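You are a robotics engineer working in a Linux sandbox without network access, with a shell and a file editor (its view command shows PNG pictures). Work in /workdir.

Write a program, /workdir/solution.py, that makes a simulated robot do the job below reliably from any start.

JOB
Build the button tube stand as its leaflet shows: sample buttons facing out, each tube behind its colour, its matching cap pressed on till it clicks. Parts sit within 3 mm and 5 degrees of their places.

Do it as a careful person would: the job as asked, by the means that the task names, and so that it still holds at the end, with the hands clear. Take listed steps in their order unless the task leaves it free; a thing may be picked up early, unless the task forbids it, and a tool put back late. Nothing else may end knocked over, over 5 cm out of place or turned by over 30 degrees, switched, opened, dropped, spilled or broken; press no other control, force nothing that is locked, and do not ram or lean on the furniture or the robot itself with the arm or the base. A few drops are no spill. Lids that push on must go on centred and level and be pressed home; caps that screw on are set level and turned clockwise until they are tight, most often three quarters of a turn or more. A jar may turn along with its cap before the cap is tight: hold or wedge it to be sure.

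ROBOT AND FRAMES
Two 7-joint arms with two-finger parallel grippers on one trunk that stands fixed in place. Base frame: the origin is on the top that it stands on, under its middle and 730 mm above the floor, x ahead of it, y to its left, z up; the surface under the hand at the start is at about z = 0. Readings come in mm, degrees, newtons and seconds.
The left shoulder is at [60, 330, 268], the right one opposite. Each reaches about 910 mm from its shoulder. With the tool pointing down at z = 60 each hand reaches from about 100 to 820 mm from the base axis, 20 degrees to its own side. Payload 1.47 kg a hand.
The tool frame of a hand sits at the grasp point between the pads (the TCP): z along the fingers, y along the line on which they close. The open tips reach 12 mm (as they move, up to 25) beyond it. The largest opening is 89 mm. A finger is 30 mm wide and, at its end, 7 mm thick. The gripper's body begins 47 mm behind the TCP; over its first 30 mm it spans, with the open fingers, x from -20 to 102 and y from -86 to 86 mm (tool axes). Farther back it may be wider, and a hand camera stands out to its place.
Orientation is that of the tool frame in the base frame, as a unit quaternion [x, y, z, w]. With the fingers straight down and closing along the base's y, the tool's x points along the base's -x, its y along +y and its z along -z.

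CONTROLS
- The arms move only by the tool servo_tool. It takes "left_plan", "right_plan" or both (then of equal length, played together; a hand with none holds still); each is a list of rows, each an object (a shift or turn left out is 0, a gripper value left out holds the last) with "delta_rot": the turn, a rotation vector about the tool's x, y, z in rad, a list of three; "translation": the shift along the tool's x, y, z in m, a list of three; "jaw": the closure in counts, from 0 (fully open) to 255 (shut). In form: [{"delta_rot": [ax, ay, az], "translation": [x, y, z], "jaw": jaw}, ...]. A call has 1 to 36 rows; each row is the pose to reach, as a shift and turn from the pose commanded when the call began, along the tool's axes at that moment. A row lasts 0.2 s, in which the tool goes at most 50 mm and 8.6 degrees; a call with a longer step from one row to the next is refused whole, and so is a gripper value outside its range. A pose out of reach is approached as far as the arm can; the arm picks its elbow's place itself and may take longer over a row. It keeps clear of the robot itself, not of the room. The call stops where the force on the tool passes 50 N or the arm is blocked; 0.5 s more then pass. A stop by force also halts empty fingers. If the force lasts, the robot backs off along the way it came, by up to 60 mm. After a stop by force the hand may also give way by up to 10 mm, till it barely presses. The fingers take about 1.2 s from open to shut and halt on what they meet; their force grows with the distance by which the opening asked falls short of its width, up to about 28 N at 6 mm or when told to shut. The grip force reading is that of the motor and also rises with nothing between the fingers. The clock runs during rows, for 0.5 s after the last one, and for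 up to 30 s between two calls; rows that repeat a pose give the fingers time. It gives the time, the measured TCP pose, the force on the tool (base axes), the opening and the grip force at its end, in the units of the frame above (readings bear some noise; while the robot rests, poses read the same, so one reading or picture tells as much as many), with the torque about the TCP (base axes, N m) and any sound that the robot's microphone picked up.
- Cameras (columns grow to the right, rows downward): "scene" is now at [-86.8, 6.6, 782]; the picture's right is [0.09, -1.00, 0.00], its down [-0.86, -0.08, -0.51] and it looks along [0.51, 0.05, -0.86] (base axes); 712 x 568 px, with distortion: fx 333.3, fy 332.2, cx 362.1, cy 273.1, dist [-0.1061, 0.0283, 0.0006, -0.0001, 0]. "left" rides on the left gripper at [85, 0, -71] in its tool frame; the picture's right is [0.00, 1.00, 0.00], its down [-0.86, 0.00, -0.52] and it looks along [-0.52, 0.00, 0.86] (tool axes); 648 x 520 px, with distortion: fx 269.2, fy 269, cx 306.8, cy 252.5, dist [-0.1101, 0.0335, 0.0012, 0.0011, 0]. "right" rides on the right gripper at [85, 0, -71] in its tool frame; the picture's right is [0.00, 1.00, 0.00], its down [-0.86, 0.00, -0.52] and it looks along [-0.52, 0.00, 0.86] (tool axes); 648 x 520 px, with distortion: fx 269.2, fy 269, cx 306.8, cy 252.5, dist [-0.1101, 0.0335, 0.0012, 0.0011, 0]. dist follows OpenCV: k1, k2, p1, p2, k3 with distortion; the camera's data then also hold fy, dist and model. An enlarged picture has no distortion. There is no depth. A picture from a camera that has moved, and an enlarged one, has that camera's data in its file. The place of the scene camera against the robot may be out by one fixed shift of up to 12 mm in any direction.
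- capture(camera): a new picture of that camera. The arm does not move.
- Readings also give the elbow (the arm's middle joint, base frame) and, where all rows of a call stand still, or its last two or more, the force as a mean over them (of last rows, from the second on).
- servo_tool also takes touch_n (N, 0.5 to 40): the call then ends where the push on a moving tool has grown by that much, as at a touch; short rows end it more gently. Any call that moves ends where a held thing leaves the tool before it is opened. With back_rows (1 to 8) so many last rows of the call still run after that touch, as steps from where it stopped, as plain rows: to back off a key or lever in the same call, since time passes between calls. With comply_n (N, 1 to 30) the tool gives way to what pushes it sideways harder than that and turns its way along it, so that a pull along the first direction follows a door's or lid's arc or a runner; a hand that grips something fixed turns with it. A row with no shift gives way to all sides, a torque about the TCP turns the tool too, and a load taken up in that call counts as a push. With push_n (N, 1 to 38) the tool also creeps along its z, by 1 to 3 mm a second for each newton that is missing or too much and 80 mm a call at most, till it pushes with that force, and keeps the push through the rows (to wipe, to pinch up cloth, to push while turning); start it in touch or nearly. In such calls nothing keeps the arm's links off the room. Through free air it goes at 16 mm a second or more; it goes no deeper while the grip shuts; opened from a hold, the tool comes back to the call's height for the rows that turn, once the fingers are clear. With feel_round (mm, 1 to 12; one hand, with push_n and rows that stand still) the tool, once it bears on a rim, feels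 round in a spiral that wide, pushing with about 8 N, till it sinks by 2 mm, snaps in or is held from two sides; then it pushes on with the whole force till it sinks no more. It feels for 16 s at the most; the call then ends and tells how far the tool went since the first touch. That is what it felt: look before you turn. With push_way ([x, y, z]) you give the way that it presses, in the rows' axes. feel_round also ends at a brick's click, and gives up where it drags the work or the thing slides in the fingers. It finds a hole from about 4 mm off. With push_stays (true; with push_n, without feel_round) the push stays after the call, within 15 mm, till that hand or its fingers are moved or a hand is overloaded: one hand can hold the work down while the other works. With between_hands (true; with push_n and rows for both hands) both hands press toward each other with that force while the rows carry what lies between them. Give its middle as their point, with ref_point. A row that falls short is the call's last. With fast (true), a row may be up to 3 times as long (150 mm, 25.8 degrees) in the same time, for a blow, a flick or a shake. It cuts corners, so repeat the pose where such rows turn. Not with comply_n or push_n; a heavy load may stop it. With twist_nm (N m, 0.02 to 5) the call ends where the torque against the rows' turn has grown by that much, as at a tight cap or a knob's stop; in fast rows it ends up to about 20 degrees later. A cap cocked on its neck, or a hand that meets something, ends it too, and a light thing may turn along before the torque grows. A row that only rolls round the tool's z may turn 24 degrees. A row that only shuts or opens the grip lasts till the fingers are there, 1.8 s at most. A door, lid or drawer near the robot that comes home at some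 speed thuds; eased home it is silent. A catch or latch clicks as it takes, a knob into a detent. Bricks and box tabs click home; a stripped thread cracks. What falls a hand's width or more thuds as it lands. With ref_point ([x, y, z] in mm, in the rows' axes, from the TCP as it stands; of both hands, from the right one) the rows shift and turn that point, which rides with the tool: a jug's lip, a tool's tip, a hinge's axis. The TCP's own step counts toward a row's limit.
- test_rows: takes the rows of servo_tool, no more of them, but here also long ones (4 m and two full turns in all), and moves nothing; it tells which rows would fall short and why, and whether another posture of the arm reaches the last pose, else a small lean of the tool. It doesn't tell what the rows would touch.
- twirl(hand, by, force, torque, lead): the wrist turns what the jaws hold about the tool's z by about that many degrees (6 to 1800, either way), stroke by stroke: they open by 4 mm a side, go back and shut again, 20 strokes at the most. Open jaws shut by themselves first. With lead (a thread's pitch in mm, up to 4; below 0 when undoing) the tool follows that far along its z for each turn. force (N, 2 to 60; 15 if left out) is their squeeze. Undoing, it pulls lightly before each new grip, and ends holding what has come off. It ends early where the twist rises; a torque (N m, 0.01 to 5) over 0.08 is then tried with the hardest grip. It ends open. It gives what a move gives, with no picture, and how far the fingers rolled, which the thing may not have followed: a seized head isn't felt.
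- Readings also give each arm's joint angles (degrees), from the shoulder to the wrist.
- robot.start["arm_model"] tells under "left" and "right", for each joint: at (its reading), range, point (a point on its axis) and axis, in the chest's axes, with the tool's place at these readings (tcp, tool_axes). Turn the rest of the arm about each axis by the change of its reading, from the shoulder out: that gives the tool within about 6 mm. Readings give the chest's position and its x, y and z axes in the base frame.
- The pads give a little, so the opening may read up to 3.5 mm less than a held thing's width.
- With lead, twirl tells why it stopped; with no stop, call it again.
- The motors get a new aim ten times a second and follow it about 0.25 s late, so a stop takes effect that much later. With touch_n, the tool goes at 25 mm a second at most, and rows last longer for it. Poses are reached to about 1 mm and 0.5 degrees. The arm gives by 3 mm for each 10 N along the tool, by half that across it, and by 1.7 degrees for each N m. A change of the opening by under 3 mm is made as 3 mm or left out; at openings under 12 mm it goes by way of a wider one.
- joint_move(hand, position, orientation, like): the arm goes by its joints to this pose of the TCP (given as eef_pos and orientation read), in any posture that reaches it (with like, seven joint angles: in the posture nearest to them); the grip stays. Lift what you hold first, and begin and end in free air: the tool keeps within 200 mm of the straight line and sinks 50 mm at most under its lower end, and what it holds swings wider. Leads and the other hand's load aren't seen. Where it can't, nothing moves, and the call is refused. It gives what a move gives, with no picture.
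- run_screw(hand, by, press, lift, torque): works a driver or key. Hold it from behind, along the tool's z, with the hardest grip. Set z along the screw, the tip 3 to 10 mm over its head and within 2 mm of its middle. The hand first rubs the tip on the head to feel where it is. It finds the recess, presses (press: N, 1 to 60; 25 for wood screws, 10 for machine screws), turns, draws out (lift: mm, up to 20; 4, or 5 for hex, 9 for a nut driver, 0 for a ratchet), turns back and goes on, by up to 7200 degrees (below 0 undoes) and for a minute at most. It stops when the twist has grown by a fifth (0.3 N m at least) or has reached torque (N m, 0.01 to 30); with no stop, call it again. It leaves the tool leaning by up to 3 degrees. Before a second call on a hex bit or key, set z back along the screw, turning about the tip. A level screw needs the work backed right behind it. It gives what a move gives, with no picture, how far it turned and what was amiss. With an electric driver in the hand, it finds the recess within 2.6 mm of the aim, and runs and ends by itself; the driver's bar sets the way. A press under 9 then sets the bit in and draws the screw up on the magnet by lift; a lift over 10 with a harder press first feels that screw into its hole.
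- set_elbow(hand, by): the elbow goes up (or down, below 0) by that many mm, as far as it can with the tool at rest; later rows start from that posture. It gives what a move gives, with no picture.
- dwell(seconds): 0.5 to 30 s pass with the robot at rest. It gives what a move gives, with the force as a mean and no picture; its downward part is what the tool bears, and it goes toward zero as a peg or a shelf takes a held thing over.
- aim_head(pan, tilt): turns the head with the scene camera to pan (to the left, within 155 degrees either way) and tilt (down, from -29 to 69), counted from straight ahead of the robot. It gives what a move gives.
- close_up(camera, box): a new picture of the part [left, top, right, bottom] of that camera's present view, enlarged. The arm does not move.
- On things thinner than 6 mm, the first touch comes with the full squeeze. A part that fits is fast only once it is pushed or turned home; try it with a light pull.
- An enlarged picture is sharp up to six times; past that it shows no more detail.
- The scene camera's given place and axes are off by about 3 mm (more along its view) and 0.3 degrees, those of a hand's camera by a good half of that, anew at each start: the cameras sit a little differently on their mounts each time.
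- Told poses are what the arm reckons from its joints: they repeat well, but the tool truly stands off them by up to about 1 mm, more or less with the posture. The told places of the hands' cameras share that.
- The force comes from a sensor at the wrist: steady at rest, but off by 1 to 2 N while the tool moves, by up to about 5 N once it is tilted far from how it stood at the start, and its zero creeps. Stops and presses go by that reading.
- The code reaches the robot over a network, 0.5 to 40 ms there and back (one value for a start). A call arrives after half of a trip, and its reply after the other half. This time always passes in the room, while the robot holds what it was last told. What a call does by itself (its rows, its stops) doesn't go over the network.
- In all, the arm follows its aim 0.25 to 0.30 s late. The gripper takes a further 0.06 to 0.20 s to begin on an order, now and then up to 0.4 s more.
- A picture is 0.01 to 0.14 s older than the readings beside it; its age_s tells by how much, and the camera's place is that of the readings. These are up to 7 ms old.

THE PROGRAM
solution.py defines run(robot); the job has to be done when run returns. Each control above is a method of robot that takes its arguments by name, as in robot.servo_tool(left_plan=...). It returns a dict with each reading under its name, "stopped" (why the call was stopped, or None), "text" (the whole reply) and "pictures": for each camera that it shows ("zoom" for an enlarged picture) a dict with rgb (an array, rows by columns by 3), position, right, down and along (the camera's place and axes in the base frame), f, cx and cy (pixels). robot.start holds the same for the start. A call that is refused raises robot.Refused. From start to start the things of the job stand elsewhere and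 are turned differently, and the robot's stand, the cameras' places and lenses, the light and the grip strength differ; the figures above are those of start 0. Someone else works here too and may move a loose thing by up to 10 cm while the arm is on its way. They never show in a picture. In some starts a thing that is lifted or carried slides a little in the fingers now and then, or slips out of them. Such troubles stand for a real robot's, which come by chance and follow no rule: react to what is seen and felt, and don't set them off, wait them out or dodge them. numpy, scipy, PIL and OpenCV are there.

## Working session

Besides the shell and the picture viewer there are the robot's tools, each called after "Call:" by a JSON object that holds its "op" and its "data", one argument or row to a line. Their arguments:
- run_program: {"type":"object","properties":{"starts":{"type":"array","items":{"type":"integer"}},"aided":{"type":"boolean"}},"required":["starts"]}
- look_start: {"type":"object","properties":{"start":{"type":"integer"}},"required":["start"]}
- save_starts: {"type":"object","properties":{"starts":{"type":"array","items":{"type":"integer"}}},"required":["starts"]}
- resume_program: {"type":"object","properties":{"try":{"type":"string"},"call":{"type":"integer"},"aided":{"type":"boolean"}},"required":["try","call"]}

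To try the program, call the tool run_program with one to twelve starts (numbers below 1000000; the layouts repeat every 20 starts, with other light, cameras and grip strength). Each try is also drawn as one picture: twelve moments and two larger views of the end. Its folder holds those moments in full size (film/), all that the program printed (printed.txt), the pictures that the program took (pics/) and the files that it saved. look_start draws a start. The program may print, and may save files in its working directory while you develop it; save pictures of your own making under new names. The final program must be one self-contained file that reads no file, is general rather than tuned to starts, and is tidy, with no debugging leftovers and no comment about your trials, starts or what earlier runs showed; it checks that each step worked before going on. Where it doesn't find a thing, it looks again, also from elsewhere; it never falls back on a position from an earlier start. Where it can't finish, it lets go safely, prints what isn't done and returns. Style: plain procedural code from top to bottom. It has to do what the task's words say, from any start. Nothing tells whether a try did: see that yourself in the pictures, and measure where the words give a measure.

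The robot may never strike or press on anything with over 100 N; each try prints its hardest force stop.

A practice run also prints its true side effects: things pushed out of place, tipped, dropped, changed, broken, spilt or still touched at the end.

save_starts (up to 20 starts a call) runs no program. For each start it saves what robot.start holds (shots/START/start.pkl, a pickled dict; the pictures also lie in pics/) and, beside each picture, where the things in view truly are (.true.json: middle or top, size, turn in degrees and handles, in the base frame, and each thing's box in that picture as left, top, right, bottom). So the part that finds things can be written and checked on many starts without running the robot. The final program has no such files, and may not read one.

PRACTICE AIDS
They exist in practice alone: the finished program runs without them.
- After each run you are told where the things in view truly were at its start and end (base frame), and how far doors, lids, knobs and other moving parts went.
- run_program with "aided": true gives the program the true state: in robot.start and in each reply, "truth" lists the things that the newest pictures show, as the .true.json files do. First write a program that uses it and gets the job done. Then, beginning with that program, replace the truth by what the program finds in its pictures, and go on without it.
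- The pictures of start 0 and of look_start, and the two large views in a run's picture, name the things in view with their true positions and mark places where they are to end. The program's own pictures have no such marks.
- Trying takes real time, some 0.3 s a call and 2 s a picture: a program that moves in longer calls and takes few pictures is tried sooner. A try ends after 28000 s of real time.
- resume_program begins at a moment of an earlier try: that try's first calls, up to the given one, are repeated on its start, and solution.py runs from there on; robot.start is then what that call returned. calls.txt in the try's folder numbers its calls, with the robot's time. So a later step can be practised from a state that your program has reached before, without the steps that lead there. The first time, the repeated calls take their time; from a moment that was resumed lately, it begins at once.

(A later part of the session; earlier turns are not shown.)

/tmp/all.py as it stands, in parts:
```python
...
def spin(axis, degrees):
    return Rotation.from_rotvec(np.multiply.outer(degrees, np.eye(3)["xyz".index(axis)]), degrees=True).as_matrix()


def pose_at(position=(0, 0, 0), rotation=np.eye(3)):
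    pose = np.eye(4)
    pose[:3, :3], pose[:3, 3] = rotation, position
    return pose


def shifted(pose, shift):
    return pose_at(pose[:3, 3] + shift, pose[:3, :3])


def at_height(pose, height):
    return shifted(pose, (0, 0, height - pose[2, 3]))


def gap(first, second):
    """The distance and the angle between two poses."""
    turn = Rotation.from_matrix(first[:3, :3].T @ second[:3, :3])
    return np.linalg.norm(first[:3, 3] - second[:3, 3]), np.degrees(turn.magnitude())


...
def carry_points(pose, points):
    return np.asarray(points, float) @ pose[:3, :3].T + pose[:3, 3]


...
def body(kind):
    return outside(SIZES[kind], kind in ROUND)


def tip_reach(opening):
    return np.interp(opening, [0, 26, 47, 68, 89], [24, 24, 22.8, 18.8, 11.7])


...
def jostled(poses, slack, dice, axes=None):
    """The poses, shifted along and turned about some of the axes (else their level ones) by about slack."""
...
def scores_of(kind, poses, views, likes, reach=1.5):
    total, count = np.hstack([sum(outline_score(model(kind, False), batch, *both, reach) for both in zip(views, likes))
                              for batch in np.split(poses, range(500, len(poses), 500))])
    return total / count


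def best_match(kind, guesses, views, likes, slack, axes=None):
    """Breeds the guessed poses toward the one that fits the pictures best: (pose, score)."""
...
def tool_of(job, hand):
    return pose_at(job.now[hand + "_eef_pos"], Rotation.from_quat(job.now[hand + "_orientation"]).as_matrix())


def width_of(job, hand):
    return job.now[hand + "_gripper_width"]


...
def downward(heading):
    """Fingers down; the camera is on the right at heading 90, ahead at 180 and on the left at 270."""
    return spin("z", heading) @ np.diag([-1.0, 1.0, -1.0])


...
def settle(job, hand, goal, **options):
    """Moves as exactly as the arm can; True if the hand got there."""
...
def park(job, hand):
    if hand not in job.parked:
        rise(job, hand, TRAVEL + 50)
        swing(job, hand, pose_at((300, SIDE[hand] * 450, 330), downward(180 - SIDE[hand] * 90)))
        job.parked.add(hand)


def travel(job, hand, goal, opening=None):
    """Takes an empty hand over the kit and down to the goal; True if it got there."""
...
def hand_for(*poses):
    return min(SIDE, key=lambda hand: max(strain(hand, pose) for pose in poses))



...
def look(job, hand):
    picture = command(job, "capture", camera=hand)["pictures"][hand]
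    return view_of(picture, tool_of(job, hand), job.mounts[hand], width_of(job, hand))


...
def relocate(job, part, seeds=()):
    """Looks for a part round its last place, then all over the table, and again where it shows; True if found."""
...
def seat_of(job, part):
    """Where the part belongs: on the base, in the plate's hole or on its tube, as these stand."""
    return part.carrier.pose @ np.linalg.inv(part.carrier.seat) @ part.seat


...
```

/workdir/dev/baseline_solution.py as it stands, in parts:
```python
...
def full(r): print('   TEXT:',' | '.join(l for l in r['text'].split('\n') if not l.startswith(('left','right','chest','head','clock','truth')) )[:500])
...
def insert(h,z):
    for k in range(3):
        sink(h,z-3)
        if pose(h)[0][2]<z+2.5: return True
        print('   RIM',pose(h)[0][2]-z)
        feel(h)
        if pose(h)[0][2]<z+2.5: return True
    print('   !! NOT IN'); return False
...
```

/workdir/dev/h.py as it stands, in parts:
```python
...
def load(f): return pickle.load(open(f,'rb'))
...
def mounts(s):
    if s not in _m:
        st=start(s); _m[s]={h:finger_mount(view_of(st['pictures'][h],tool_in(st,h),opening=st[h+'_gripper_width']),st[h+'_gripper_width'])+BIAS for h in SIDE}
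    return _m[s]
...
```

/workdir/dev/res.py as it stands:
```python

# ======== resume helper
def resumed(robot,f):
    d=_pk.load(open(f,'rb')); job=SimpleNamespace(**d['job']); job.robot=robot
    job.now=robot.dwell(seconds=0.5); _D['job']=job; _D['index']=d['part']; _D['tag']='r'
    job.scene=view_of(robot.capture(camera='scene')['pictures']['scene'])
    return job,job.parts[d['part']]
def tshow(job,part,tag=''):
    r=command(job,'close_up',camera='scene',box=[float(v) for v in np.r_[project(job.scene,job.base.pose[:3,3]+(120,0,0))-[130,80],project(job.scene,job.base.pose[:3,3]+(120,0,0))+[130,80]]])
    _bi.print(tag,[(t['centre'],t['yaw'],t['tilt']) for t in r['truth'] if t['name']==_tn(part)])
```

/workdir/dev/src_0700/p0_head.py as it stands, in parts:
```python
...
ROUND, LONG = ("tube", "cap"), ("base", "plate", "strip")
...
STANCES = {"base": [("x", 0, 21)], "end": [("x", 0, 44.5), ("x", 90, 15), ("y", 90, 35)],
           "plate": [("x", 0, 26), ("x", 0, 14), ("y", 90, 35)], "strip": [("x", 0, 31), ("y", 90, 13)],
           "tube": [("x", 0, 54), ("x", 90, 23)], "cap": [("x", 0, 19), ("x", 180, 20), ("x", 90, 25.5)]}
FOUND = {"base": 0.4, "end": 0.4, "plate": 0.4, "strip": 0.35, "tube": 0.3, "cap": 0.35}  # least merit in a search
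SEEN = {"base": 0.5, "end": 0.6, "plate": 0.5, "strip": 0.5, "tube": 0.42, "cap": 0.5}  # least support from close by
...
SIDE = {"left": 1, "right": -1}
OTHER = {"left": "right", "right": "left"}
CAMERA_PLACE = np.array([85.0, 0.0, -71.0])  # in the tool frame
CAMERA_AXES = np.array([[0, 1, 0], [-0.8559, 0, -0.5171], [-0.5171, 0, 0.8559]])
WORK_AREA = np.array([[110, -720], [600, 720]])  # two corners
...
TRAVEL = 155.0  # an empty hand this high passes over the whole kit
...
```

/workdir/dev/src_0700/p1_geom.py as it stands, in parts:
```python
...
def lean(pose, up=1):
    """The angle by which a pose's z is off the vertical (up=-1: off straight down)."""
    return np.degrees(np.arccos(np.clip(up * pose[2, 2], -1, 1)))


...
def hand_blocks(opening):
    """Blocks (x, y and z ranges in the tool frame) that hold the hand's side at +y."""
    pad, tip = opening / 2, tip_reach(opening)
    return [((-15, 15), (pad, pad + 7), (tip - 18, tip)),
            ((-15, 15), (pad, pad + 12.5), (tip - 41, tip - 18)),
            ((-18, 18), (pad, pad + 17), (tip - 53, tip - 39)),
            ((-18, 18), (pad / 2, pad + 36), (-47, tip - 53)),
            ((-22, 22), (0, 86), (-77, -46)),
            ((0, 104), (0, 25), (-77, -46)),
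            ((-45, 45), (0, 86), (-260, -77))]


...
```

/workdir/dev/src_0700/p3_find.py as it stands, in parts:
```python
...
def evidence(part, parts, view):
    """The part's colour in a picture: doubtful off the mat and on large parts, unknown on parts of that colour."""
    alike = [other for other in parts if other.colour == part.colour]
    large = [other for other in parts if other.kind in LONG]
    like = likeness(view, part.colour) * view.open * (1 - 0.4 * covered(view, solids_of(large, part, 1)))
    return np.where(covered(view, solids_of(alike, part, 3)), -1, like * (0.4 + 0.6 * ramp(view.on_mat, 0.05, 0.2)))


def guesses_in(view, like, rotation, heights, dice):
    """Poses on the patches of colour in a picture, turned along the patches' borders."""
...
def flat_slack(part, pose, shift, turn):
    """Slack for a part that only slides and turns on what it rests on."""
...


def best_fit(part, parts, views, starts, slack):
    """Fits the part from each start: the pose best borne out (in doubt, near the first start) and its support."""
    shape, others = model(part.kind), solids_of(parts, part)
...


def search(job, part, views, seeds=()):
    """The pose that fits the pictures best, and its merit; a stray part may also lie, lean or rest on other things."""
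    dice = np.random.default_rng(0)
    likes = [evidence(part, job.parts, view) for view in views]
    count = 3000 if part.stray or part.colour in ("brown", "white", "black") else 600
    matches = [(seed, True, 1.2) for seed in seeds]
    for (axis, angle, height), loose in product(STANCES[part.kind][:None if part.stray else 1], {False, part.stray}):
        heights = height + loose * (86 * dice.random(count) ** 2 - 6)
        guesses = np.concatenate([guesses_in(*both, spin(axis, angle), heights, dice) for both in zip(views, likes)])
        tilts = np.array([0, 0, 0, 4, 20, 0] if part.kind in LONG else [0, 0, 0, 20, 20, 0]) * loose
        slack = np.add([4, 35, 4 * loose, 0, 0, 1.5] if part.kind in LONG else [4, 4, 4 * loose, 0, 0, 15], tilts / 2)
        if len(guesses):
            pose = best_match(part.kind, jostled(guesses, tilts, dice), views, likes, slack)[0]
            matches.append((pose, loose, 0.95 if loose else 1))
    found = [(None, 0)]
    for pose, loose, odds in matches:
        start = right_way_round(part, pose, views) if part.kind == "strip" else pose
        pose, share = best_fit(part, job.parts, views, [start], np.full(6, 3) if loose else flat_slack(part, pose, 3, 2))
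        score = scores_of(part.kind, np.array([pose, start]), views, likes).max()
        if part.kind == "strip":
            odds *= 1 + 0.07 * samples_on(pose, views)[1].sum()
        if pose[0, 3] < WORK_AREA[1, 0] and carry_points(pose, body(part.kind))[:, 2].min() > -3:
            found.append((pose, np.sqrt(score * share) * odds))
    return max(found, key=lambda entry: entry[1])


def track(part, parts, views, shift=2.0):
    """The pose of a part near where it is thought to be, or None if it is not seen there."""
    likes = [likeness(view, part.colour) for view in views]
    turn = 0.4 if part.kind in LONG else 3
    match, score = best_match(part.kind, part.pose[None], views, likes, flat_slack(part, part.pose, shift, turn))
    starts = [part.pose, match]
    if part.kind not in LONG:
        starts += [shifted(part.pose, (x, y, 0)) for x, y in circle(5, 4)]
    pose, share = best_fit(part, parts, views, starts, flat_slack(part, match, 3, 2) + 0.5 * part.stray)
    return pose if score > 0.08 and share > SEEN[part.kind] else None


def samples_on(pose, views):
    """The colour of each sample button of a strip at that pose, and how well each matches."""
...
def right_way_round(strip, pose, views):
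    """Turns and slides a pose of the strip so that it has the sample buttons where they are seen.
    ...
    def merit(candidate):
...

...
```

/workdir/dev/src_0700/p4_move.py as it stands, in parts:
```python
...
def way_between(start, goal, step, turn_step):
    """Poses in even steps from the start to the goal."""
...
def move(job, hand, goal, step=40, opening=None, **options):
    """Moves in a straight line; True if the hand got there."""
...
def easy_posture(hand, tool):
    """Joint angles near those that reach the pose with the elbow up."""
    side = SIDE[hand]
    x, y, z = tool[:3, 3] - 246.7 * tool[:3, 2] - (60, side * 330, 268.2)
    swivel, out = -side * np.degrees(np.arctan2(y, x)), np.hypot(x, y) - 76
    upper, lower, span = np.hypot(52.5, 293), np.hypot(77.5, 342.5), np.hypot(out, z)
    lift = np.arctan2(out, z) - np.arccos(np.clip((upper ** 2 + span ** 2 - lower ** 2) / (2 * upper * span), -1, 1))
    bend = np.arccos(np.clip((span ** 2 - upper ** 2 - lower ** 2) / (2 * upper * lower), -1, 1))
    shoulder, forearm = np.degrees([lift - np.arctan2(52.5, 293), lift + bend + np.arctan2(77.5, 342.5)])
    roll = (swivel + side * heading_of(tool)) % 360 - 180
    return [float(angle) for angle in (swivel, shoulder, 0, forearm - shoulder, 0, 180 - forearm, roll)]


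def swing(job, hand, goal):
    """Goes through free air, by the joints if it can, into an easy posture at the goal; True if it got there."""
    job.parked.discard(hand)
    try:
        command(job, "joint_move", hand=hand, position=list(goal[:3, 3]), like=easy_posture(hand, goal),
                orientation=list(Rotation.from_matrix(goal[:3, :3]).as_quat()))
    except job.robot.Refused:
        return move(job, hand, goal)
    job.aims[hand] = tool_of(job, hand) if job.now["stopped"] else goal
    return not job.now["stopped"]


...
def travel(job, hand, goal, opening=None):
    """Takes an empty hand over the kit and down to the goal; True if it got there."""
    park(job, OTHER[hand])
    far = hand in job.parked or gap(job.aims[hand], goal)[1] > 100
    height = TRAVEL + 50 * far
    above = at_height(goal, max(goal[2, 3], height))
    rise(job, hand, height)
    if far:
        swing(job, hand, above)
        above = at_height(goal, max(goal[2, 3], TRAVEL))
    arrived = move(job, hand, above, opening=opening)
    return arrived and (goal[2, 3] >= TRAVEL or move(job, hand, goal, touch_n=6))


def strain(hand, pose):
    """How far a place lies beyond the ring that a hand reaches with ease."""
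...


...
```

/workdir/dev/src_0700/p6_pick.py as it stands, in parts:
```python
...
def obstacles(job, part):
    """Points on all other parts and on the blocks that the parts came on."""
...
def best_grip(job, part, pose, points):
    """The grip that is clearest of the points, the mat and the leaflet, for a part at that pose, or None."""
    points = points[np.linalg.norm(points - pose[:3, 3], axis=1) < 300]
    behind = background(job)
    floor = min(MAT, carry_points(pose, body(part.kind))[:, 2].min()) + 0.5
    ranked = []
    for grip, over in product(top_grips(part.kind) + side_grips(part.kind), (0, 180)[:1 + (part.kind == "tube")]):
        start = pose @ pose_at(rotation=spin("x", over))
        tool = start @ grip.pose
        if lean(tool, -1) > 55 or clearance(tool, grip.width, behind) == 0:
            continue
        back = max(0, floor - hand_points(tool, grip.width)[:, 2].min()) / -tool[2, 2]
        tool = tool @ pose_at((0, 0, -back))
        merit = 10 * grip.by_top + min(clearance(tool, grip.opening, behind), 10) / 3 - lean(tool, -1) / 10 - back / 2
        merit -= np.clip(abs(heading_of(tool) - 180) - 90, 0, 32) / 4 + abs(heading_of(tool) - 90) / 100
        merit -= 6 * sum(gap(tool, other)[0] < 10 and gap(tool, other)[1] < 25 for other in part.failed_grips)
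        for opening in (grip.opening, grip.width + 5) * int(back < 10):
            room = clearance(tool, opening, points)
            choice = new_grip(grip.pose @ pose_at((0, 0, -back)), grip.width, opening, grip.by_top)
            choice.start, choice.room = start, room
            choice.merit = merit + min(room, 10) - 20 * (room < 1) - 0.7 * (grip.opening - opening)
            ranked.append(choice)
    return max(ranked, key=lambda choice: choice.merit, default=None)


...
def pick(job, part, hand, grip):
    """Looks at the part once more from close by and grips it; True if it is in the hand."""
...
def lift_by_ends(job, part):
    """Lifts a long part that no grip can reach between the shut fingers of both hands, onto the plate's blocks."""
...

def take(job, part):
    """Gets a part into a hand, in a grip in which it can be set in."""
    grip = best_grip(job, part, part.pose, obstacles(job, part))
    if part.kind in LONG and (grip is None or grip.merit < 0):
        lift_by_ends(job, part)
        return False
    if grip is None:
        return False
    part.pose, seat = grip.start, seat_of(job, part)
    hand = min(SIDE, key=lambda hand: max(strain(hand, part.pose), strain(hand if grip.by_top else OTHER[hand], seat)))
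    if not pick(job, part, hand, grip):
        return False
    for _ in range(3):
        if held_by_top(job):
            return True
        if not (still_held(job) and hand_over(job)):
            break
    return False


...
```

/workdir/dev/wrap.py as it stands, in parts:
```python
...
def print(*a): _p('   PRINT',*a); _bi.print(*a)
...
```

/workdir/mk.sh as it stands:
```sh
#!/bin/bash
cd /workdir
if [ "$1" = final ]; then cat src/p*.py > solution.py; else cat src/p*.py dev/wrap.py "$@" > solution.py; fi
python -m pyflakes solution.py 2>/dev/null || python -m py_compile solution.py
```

```bash
cd /workdir; python - <<'E'
import re
def sub(f,a,b):
    s=open(f).read(); assert s.count(a)==1,(f,a[:50],s.count(a)); open(f,'w').write(s.replace(a,b))
f='src/p3_find.py'; s=open(f).read()
a=s.index('def search('); b=s.index('def track(')
s=s[:a]+'''def match_in(part, views, likes, areas, stance, loose):
    """The best match of a part in one stance on these areas of the pictures; if loose, also higher and tilted."""
    axis, angle, height = stance
    dice = np.random.default_rng(0)
    count = 3000 if part.stray or part.colour in ("brown", "white", "black") else 600
    heights = height + loose * (86 * dice.random(count) ** 2 - 6)
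    guesses = np.concatenate([guesses_in(*both, spin(axis, angle), heights, dice) for both in zip(views, areas)])
    tilts = np.array([0, 0, 0, 4, 20, 0] if part.kind in LONG else [0, 0, 0, 20, 20, 0]) * loose
    slack = np.add([4, 35, 4 * loose, 0, 0, 1.5] if part.kind in LONG else [4, 4, 4 * loose, 0, 0, 15], tilts / 2)
    return best_match(part.kind, jostled(guesses, tilts, dice), views, likes, slack)[0] if len(guesses) else None


def judged(job, part, views, likes, match, loose, odds):
    """Fits a match to the edges in the pictures: the pose and its merit."""
    if match is None:
        return None, 0
    start = right_way_round(part, match, views) if part.kind == "strip" else match
    pose, share = best_fit(part, job.parts, views, [start], np.full(6, 3) if loose else flat_slack(part, match, 3, 2))
    if pose[0, 3] > WORK_AREA[1, 0] or carry_points(pose, body(part.kind))[:, 2].min() < -3:
        return None, 0
    if part.kind == "strip":
        odds *= 1 + 0.07 * samples_on(pose, views)[1].sum()
    return pose, odds * np.sqrt(share * scores_of(part.kind, np.array([pose, start]), views, likes).max())


def search(job, part, views, seeds=()):
    """The pose that fits the pictures best, and its merit; a stray part may also lie, lean or rest on other things."""
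    likes = [evidence(part, job.parts, view) for view in views]
    found = []
    for stance, loose in product(STANCES[part.kind][:None if part.stray else 1], {False, part.stray}):
        match = match_in(part, views, likes, likes, stance, loose)
        found.append(judged(job, part, views, likes, match, loose, 0.95 if loose else 1))
    with_base = [evidence(part, job.parts[1:], view) for view in views] if part.stray else likes
    if part.stray and part.kind == "end":
        areas = [like * (other < 0) for like, other in zip(with_base, likes)]
        found.append(judged(job, part, views, with_base, match_in(part, views, with_base, areas, ON_BASE, False), True, 1))
    found += [judged(job, part, views, with_base, seed, True, 1.2) for seed in seeds]
    return max(found, key=lambda entry: entry[1])


'''+s[b:]
open(f,'w').write(s)
sub('src/p0_head.py','''FOUND = {''','''ON_BASE = ("x", 90, 39)  # the stance of an end piece that lies on the base
FOUND = {''')
f='src/p4_move.py'
sub(f,'''def swing(job, hand, goal):
    """Goes through free air, by the joints if it can, into an easy posture at the goal; True if it got there."""
''','''def swing(job, hand, goal, whole=True):
    """Goes by the joints through free air, in two halves if need be, into an easy posture; True if it got there."""
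''')
sub(f,'''        return move(job, hand, goal)
    job.aims''','''        way = way_between(job.aims[hand], goal, 10, 2)
        return whole and swing(job, hand, way[len(way) // 2], False) and swing(job, hand, goal, False)
    job.aims''')
sub(f,'''    if far:
        swing(job, hand, above)
        above = at_height(goal, max(goal[2, 3], TRAVEL))
    arrived = move(job, hand, above, opening=opening)
''','''    if far and not swing(job, hand, at_height(goal, max(goal[2, 3], height))):
        return False
    arrived = move(job, hand, at_height(goal, max(goal[2, 3], TRAVEL)), opening=opening)
''')
sub(f,'''    above = at_height(goal, max(goal[2, 3], height))
''','')
sub(f,'''    x, y, z = tool[:3, 3] - 246.7 * tool[:3, 2] - (60, side * 330, 268.2)''','''    x, y, z = carry_points(tool, WRIST) - (60, side * 330, 268.2)''')
sub('src/p0_head.py','''CAMERA_PLACE =''','''WRIST = (0, 0, -246.7)  # in the tool frame
CAMERA_PLACE =''')
f='src/p6_pick.py'
sub(f,'''        merit -= 6 * sum(gap(tool, other)[0] < 10 and gap(tool, other)[1] < 25 for other in part.failed_grips)
''','''        merit -= 6 * sum(gap(tool, other)[0] < 10 and gap(tool, other)[1] < 25 for other in part.failed_grips)
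        wrist, seat = tool @ pose_at(WRIST), seat_of(job, part)
        reach, hand = min((max(strain(hand, wrist), strain(hand if grip.by_top else OTHER[hand], seat) - 20), hand)
                          for hand in SIDE)
        merit -= max(reach, 0) / 10
''')
sub(f,'''choice.start, choice.room = start, room''','''choice.start, choice.room, choice.hand = start, room, hand''')
sub(f,'''    part.pose, seat = grip.start, seat_of(job, part)
    hand = min(SIDE, key=lambda hand: max(strain(hand, part.pose), strain(hand if grip.by_top else OTHER[hand], seat)))
    if not pick(job, part, hand, grip):''','''    part.pose = grip.start
    if not pick(job, part, grip.hand, grip):''')
E
sed -n '/^def travel/,/^def strain/p' src/p4_move.py
OMP_NUM_THREADS=1 python dev/s1.py 1 '025_*/*end_piece_relocate*' '025_*/*sample_strip_relocate*'
```

```text
def travel(job, hand, goal, opening=None):
    """Takes an empty hand over the kit and down to the goal; True if it got there."""
    park(job, OTHER[hand])
    far = hand in job.parked or gap(job.aims[hand], goal)[1] > 100
    height = TRAVEL + 50 * far
    rise(job, hand, height)
    if far and not swing(job, hand, at_height(goal, max(goal[2, 3], height))):
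        return False
    arrived = move(job, hand, at_height(goal, max(goal[2, 3], TRAVEL)), opening=opening)
    return arrived and (goal[2, 3] >= TRAVEL or move(job, hand, goal, touch_n=6))


def strain(hand, pose):
025_start20/012_end_piece_reloc  n4 m 0.53 at [213. 191.  44.] err [ 1.  1. -1.] tilt 0/0  10s
025_start20/023_end_piece_reloc  n4 m 0.38 at [ 146. -213.   42.] err [ 6.  0. 11.] tilt 21/113 BAD 11s
025_start21/012_end_piece_reloc  n4 m 0.56 at [272. -79.  39.] err [ 1.  0. -0.] tilt 90/90  11s
025_start21/038_end_piece_reloc  n4 m 0.65 at [265. 243.  45.] err [ -6. 322.   6.] tilt 0/90 BAD 11s
025_start22/010_end_piece_reloc  n4 m 0.52 at [236. 212.  23.] err [ 0. -1.  0.] tilt 101/103  10s
025_start22/022_end_piece_reloc  n4 m 0.54 at [ 282. -198.   27.] err [-1. -2. -0.] tilt 89/90  11s
025_start23/010_end_piece_reloc  n4 m 0.52 at [219. 194.  28.] err [-0. -1. -1.] tilt 65/65  10s
025_start23/053_end_piece_reloc  n4 m 0.55 at [ 222. -245.   44.] err [ 1. -1. -1.] tilt 0/0  11s
025_start24/012_end_piece_reloc  n4 m 0.58 at [214. 191.  44.] err [ 1.  1. -1.] tilt 0/0  10s
025_start24/021_end_piece_reloc  n4 m 0.52 at [ 206. -192.   30.] err [-0.  1.  0.] tilt 68/65  11s
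025_start25/010_end_piece_reloc  n4 m 0.54 at [ 277. -143.   31.] err [0. 0. 1.] tilt 65/65  11s
025_start25/022_end_piece_reloc  n4 m 0.56 at [270. 296.  45.] err [ 0. -0. -0.] tilt 0/0  10s
025_start26/012_end_piece_reloc  n4 m 0.51 at [ 267. -409.   44.] err [-0.  2. -1.] tilt 0/0  10s
025_start26/023_end_piece_reloc  n4 m 0.50 at [270.  46.  43.] err [-0.  2. -2.] tilt 3/0  10s
025_start27/012_end_piece_reloc  n4 m 0.48 at [274.  -8.  39.] err [ 1. -0.  0.] tilt 90/90  9s
025_start27/038_end_piece_reloc  n4 m 0.56 at [ 263. -334.   44.] err [-0. -0. -1.] tilt 0/0  10s
025_start20/097_sample_strip_re  n4 m 0.38 at [323.  -1.  27.] err [  9.  -0. -10.] tilt 41/90 BAD 7s
025_start21/107_sample_strip_re  n4 m 0.51 at [530.  48.  13.] err [ 2. -0.  2.] tilt 90/113  8s
025_start22/110_sample_strip_re  n4 m 0.23 at [148.  53.  26.] err [41. 32. 20.] tilt 41/90 BAD 7s
025_start23/116_sample_strip_re  n4 m 0.86 at [440.  -0.  33.] err [ 1. -0.  2.] tilt 1/0  7s
025_start24/095_sample_strip_re  n4 m 0.77 at [373.   2.  24.] err [-1.  1.  0.] tilt 89/90  8s
025_start25/088_sample_strip_re  n4 m 0.67 at [466.  48.  13.] err [  8.  -2. -11.] tilt 90/90 BAD 6s
025_start26/086_sample_strip_re  n4 m 0.39 at [ 393. -197.   26.] err [  5.   3. -11.] tilt 47/90 BAD 8s
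```

```bash
cd /workdir; sed -i 's/OTHER\[hand\], seat) - 20), hand)/OTHER[hand], seat)), hand)/' src/p6_pick.py
sed -i 's/"strip": \[("x", 0, 31), ("y", 90, 13)\],/"strip": [("x", 0, 31), ("y", 90, 13), ("y", 90, 25)],/' src/p0_head.py
tail -c 200 dev/state.py; cat > dev/mkstate.py <<'E'
import sys,pickle,base64
d=pickle.load(open(sys.argv[1],'rb')); d['pic']=None; d['truth']=None
open('/workdir/dev/state.py','w').write("import base64\n_STATE=%r\nopen('state.bin','wb').write(base64.b64decode(_STATE))\n"%base64.b64encode(pickle.dumps(d)))
E
python dev/mkstate.py runs/025_start25/044_holed_plate_relocate_scene.pkl
cat > dev/xP.py <<'E'
def run(robot):
    job,part=resumed(robot,'state.bin')
    tshow(job,part,'before'); tshow(job,job.base,'base')
    hand='left'
    for name,dy,tilt,hd,push in (('flat on web',20,0,90,6),('flat on hole',0,0,180,6),('corner in hole',0,30,180,4),('corner in hole 90',0,30,90,4)):
        relocate(job,part,[part.pose])
        top=carry_points(part.pose,(0,dy,5))
        R=downward(hd)@spin('y',tilt)
        tool=pose_at(top,R)@pose_at((-13*np.sign(tilt)*-1*0+(13 if 0 else 0),0,-24))
        corner=carry_points(tool,[(15,0,24),(-15,0,24)]); low=corner[np.argmin(corner[:,2])]
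        if tilt: tool=shifted(tool,top-low)
        travel(job,hand,shifted(tool,(0,0,25)),0)
        move(job,hand,shifted(tool,(0,0,-14)),touch_n=push)
        z=tool_of(job,hand)[2,3]-tool[2,3]; F=job.now[hand+'_wrist_force']
        d=-1 if part.pose[0,3]>395 else 1
        move(job,hand,shifted(job.aims[hand],(25*d,0,0)),10)
        _bi.print(name,'sank',round(z,1),F,job.now[hand+'_wrist_force'],job.now['stopped'],'dir',d)
        park(job,hand); tshow(job,part,name)
    tshow(job,job.base,'base')
E
./mk.sh dev/res.py dev/state.py dev/xP.py
```

```text
0AzAAAAAAAAZWrdAQAAXZQoR0BAgAAAAAAAR0BAgAAAAAAAR0A1AAAAAAAAZWrfAQAAR8BWgAAAAAAAauABAABLAGrhAQAAXZQoR0AiAAAAAAAAR0A+AAAAAAAAZXVljARwYXJ0lEsEdS4='
open('state.bin','wb').write(base64.b64decode(_STATE))
```

Call:
{"op": "resume_program", "data": {
  "try": "025_start25",
  "call": 186,
  "aided": true
}}

```text
start 25: the program ran to its end; ended at 612 s after 82 calls; force stops 0; side effects: none; picture: runs/026_start25/film.png
truly, at the start (base frame, mm): holed plate middle [405.0, 50.0, 26.0], turned -90.0 degrees; sample strip middle [488.0, 50.0, 31.0], turned -90.0 degrees; end piece middle [270.0, 295.0, 45.0], turned -90.0 degrees; end piece middle [270.0, -195.0, 45.0], turned -90.0 degrees; orange button tube middle [415.0, 345.0, 54.0], turned -90.0 degrees; pink button tube middle [350.0, 275.0, 54.0], turned -90.0 degrees; purple button tube middle [480.0, 345.0, 54.0], turned -90.0 degrees; blue button tube middle [350.0, 415.0, 54.0], turned -90.0 degrees; teal button tube middle [415.0, 415.0, 54.0], turned -90.0 degrees; white button tube middle [350.0, 345.0, 54.0], turned -90.0 degrees; black button tube middle [415.0, 275.0, 54.0], turned -90.0 degrees; orange tube cap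 middle [364.0, -242.0, 19.0], turned -116.0 degrees; pink tube cap middle [415.0, -315.0, 19.0], turned -90.0 degrees; purple tube cap middle [415.0, -175.0, 19.0], turned -90.0 degrees; blue tube cap middle [470.0, -234.0, 19.0], turned 103.0 degrees; teal tube cap middle [350.0, -175.0, 19.0], turned -90.0 degrees
truly, at the end (base frame, mm): holed plate middle [391.0, 45.0, 26.0], turned -99.0 degrees; sample strip middle [488.0, 50.0, 31.0], turned -90.0 degrees; end piece middle [303.0, 203.0, 56.0], turned -90.0 degrees; end piece middle [301.0, -104.0, 56.0], turned 90.0 degrees; orange button tube middle [415.0, 345.0, 54.0], turned -90.0 degrees; pink button tube middle [350.0, 275.0, 54.0], turned -90.0 degrees; purple button tube middle [480.0, 345.0, 54.0], turned -90.0 degrees; blue button tube middle [350.0, 415.0, 54.0], turned -90.0 degrees; teal button tube middle [415.0, 415.0, 54.0], turned -90.0 degrees; white button tube middle [350.0, 345.0, 54.0], turned -90.0 degrees; black button tube middle [415.0, 275.0, 54.0], turned -90.0 degrees; orange tube cap middle [364.0, -242.0, 19.0], turned -116.0 degrees; pink tube cap middle [415.0, -315.0, 19.0], turned -90.0 degrees; purple tube cap middle [415.0, -175.0, 19.0], turned -90.0 degrees; blue tube cap middle [470.0, -234.0, 19.0], turned 103.0 degrees; teal tube cap middle [350.0, -175.0, 19.0], turned -90.0 degrees
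before [([379.0, 48.0, 26.0], -90.0, 0)]
base []
flat on web sank 0.2 [-0.6, 0.1, 1.0] [-0.5, -0.2, 0.3] None dir 1
flat on web [([381.0, 48.0, 26.0], -90.0, 0)]
flat on hole sank 0.7 [-0.8, -0.2, 0.7] [-0.8, 0.0, 0.4] None dir 1
flat on hole [([386.0, 47.0, 26.0], -90.0, 0)]
corner in hole sank -8.6 [-0.6, -0.2, 1.3] [-0.8, -0.6, 1.3] None dir 1
corner in hole [([411.0, 47.0, 26.0], -95.0, 0)]
corner in hole 90 sank -8.5 [-0.5, -0.4, 0.6] [-0.6, -0.3, 0.6] None dir -1
corner in hole 90 [([391.0, 45.0, 26.0], -99.0, 0)]
base []
```

```bash
cd /workdir; sed -n 245,262p runs/025_start25/log.txt | cut -c1-260; grep -h "touch_n" runs/025_start2[0356]/log.txt | grep " 4[0-9]\.[0-9]\] hd 9\| 4[0-9]\. \] hd 9" | cut -c1-150 | head -20
```

```text
   search holed plate merit 0.72 (array([378.55,  48.11,  26.  ]), array([-0.  ,  0.  , -0.04])) err [-0.45  0.11 -0.  ] yaw -0.04 tilt 0.0/0
   !! relocate holed plate True
   !! found_in_seat holed plate False
   grip (True, 57, np.float64(3.1), np.float64(8.7))
  187 l 392.9 joint at [378.1  48.  204.8] hd 90.1 ln 0.0 F [-0.4, -0.1, 0.1] w 88.4 J [ 40  -7   1 128   0  58 -48]   
  188 l 393.9 servo at [378.3  47.8 154.9] hd 90.1 ln 0.0 F [-0.5, -0.2, 0.0] w 57.4 J [ 40  -3   2 133   0  50 -48]   
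  189 l 397.7 servo at [378.6  48.   73.9] hd 90.1 ln 0.0 F [-0.7, -0.1, 0.1] w 57.4 J [ 40   7   2 138   0  36 -48] {'touch_n': 6}  
   pic 190 045_holed_plate_pick_left
   track holed plate sup 0.95 moved [0.18 0.11 0.03] err [-0.27  0.22  0.03] yaw -0.21 tilt 0.0/0
  191 l 398.7 servo at [378.6  48.1  73.8] hd 89.5 ln 0.2 F [-0.6, -0.1, 0.0] w 57.4 J [ 40   7   2 138   0  36 -49]   
  192 l 400.8 servo at [379.2  48.5  46.5] hd 89.5 ln 0.2 F [-0.4, 0.5, 1.7] w 57.4 J [ 39  11   2 138  -1  31 -49] {'touch_n': 6} stopped in row 1 (left hand): the force on the tool changed by as much 
  193 l 401.6 servo at [378.6  47.9  74. ] hd 89.6 ln 0.1 F [-0.5, 0.0, -0.1] w 57.4 J [ 39   6   2 138   0  36 -48]   
   !! pick holed plate False
   !! take holed plate False
  194 l 403.3 servo at [378.3  48.2 204.9] hd 89.6 ln 0.2 F [-0.5, 0.2, -0.1] w 57.4 J [ 38  -7   3 129   0  58 -49]   
  195 l 405.6 joint at [299.8 450.3 329.9] hd 90.0 ln 0.0 F [-0.4, 0.0, -0.1] w 57.4 J [ -27  -41    0  135    0   86 -117]   
  196 r 409.6 joint at [329.6  49.2 219.9] hd 180.2 ln 0.3 F [0.3, -0.2, -0.9] w 88.4 J [ 47   0   8 119   0  62  55]   
  197 r 410.4 servo at [329.6  49.2 220. ] hd 180.2 ln 0.2 F [0.4, -0.1, -0.9] w 88.4 J [ 47   0   8 119   0  62  54]   
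  241 l 547.8 servo at [330.4   0.9  46.8] hd 90.2 ln 0.0 F [-0.7, 0.6, 0.4] w 57.6 J [ 47  11   4 138  -1  31 -38] {'touch_n': 6} stopped in row 1 (l
  525 l 1248.7 servo at [366.7 163.   49.7] hd 90.6 ln 0.2 F [0.0, -0.7, -0.1] w 0.0 J [ 28  -2   1 154   0  28 -60] {'touch_n': 5}  
  529 l 1261.0 servo at [366.6 155.1  49.5] hd 90.6 ln 0.2 F [-0.3, -0.8, -0.2] w 0.0 J [ 28  -1   2 153   0  28 -59] {'touch_n': 4}  
  264 l 620.5 servo at [328.1  -1.2  46.5] hd 92.1 ln 0.5 F [-0.5, 1.2, 1.2] w 57.6 J [ 47  11   4 138  -1  31 -37] {'touch_n': 6} stopped in row 1 (l
  302 l 719.2 servo at [327.8  -1.6  47.1] hd 92.1 ln 0.5 F [-0.9, 0.9, 1.7] w 57.6 J [ 50  11   2 138  -1  31 -36] {'touch_n': 6} stopped in row 1 (l
  400 r 1002.2 servo at [438.9   0.6  41.3] hd 90.1 ln 0.2 F [-0.3, 0.2, 0.0] w 26.4 J [ 40  23   1 121   0  36 131] {'touch_n': 5}  
  57 l 126.3 servo at [ 279.  -163.    40.4] hd 97.4 ln 23.8 F [-0.4, -0.1, 0.1] w 65.5 J [ 83  46 -19  83   4  75 -16] {'touch_n': 6}  
  168 r 330.4 servo at [ 378.  -200.5   46.8] hd 90.2 ln 0.5 F [-0.3, 0.1, 0.9] w 57.2 J [ 20  -2   2 155   1  27 111] {'touch_n': 6} stopped in row 1
  204 r 422.9 servo at [ 377.8 -200.9   46.8] hd 90.2 ln 0.2 F [-1.3, -0.6, 1.6] w 57.2 J [ 19  -2   3 155   1  27 111] {'touch_n': 6} stopped in row 
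```

```bash
cd /workdir; cat > dev/xP.py <<'E'
def run(robot):
    job,part=resumed(robot,'state.bin')
    hand='left'; b=job.base.pose[:3,3]
    for op in (57,30):
        travel(job,hand,pose_at((b[0]-50-20-op/2,b[1],80),downward(90)),op)
        for d in (18,15,13,11,9,7):
            top=pose_at((b[0]-50-d-op/2,b[1],66),downward(90))
            settle(job,hand,top)
            move(job,hand,at_height(top,11+tip_reach(op)),touch_n=4)
            t=tool_of(job,hand); _bi.print(op,'d',d,'x',round(b[0]-50-t[0,3]-width_of(job,hand)/2,1),'tip z',round(t[2,3]-tip_reach(op),1),job.now[hand+'_wrist_force'],bool(job.now['stopped']))
            move(job,hand,top)
    for op in (57,60,63):
        travel(job,hand,shifted(part.pose@pose_at((0,0,50),downward(90)),(0,0,0)),op)
        settle(job,hand,part.pose@pose_at((0,0,50),downward(90)))
        move(job,hand,part.pose@pose_at((0,0,13),downward(90)),touch_n=4)
        t=tool_of(job,hand); _bi.print(op,t[:3,3],'tip z',round(t[2,3]-tip_reach(op),1),job.now[hand+'_wrist_force'],bool(job.now['stopped']))
        look(job,hand)
    tshow(job,part)
E
./mk.sh dev/res.py dev/state.py dev/xP.py
```

```text
(no output)
```

Call:
{"op": "resume_program", "data": {
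  "try": "025_start25",
  "call": 186,
  "aided": true
}}

```text
start 25: the program ran to its end; ended at 455 s after 65 calls; force stops 0; side effects: none; picture: runs/027_start25/film.png
truly, at the start (base frame, mm): holed plate middle [405.0, 50.0, 26.0], turned -90.0 degrees; sample strip middle [488.0, 50.0, 31.0], turned -90.0 degrees; end piece middle [270.0, 295.0, 45.0], turned -90.0 degrees; end piece middle [270.0, -195.0, 45.0], turned -90.0 degrees; orange button tube middle [415.0, 345.0, 54.0], turned -90.0 degrees; pink button tube middle [350.0, 275.0, 54.0], turned -90.0 degrees; purple button tube middle [480.0, 345.0, 54.0], turned -90.0 degrees; blue button tube middle [350.0, 415.0, 54.0], turned -90.0 degrees; teal button tube middle [415.0, 415.0, 54.0], turned -90.0 degrees; white button tube middle [350.0, 345.0, 54.0], turned -90.0 degrees; black button tube middle [415.0, 275.0, 54.0], turned -90.0 degrees; orange tube cap middle [364.0, -242.0, 19.0], turned -116.0 degrees; pink tube cap middle [415.0, -315.0, 19.0], turned -90.0 degrees; purple tube cap middle [415.0, -175.0, 19.0], turned -90.0 degrees; blue tube cap middle [470.0, -234.0, 19.0], turned 103.0 degrees; teal tube cap middle [350.0, -175.0, 19.0], turned -90.0 degrees
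truly, at the end (base frame, mm): holed plate middle [379.0, 48.0, 26.0], turned -90.0 degrees; sample strip middle [488.0, 50.0, 31.0], turned -90.0 degrees; end piece middle [303.0, 203.0, 56.0], turned -90.0 degrees; end piece middle [301.0, -104.0, 56.0], turned 90.0 degrees; orange button tube middle [415.0, 345.0, 54.0], turned -90.0 degrees; pink button tube middle [350.0, 275.0, 54.0], turned -90.0 degrees; blue button tube middle [350.0, 415.0, 54.0], turned -90.0 degrees; teal button tube middle [415.0, 415.0, 54.0], turned -90.0 degrees; white button tube middle [350.0, 345.0, 54.0], turned -90.0 degrees; black button tube middle [415.0, 275.0, 54.0], turned -90.0 degrees; orange tube cap middle [364.0, -242.0, 19.0], turned -116.0 degrees; pink tube cap middle [415.0, -315.0, 19.0], turned -90.0 degrees; purple tube cap middle [415.0, -175.0, 19.0], turned -90.0 degrees; blue tube cap middle [470.0, -234.0, 19.0], turned 103.0 degrees; teal tube cap middle [350.0, -175.0, 19.0], turned -90.0 degrees; white tube cap middle [363.0, -319.0, 19.0], turned 86.0 degrees
57 d 18 x 18.3 tip z 10.7 [-0.5, -0.1, 0.1] False
57 d 15 x 15.3 tip z 10.9 [-0.6, 0.0, 0.1] False
57 d 13 x 12.9 tip z 25.9 [-0.9, -0.1, 1.1] True
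57 d 11 x 10.7 tip z 25.6 [-1.3, 0.0, 1.3] True
57 d 9 x 8.5 tip z 25.6 [-0.7, 0.7, 1.5] True
57 d 7 x 6.9 tip z 32.3 [-0.9, -0.3, 0.7] True
30 d 18 x 17.6 tip z 10.7 [-0.7, -0.1, 0.2] False
30 d 15 x 14.9 tip z 11.4 [-0.4, -0.3, 0.3] False
30 d 13 x 13.3 tip z 26.2 [-0.7, -0.2, 0.1] True
30 d 11 x 10.9 tip z 26.2 [-0.8, 0.6, 1.1] True
30 d 9 x 8.8 tip z 26.2 [-0.8, 0.2, 0.7] True
30 d 7 x 6.7 tip z 33.2 [-1.5, 0.8, 1.3] True
57 [301.8  49.5  87.6] tip z 66.7 [-0.5, -0.1, 0.4] False
60 [300.9  49.6  87.9] tip z 67.6 [-0.4, -0.2, 0.4] False
63 [300.8  49.3  87.5] tip z 67.7 [-0.6, 0.0, 0.2] False
 [([379.0, 48.0, 26.0], -90.0, 0)]
```

```bash
cd /workdir; python - <<'E'
def sub(f,a,b):
    s=open(f).read(); assert s.count(a)==1,(f,a[:50],s.count(a)); open(f,'w').write(s.replace(a,b))
sub('src/p1_geom.py','''((-15, 15), (pad, pad + 12.5), (tip - 41, tip - 18)),''','''((-15, 15), (pad, pad + 14), (tip - 41, tip - 7)),''')
f='src/p6_pick.py'
sub(f,'''def take(job, part):
    """Gets a part into a hand, in a grip in which it can be set in."""
    grip = best_grip(job, part, part.pose, obstacles(job, part))
    if part.kind in LONG and (grip is None or grip.merit < 0):
        lift_by_ends(job, part)
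        return False
''','''def draw_back(job, plate):
    """Hooks a corner of the shut fingers into the plate's middle hole and draws it toward where it first lay."""
    tool = pose_at(plate.pose[:3, 3], downward(180) @ spin("y", 30)) @ pose_at((15, 0, -tip_reach(0)))
    hand = hand_for(tool @ pose_at(WRIST))
    if travel(job, hand, shifted(tool, (0, 0, 30)), 0):
        move(job, hand, shifted(tool, (0, 0, -9)), touch_n=4)
        move(job, hand, shifted(job.aims[hand], (*np.clip(plate.home - plate.pose, -30, 30)[:2, 3], 0)), touch_n=10)
    park(job, hand)


def take(job, part):
    """Gets a part into a hand, in a grip in which it can be set in."""
    grip = best_grip(job, part, part.pose, obstacles(job, part))
    if part.kind in LONG and (grip is None or grip.merit < 0):
        if part.kind == "plate" and lean(part.pose) < 15:
            draw_back(job, part)
        else:
            lift_by_ends(job, part)
        return False
''')
E
python - <<'E'
import sys; sys.path.insert(0,'/workdir/dev')
from h import *
R=downward(180)@spin('y',30); print(carry_points(pose_at((0,0,0),R),[(15,0,24),(-15,0,24),WRIST]))
E
cat > dev/xB.py <<'E'
_new_job=new_job
def new_job(robot):
    job=_new_job(robot); r=np.random.default_rng(int(abs(robot.start['left_eef_pos'][0]*131+job.mounts['left'][1]*1e4)))
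    _D.update(drops=[int(i) for i in r.choice(range(5,12),4,replace=False)]+[12,13],until=13,cap=1700,range=(1,18)); return job
E
./mk.sh dev/drop.py dev/xB.py
```

```text
[[  24.99   -0.    -13.28]
 [  -0.99    0.    -28.28]
 [-123.35    0.    213.65]]
```

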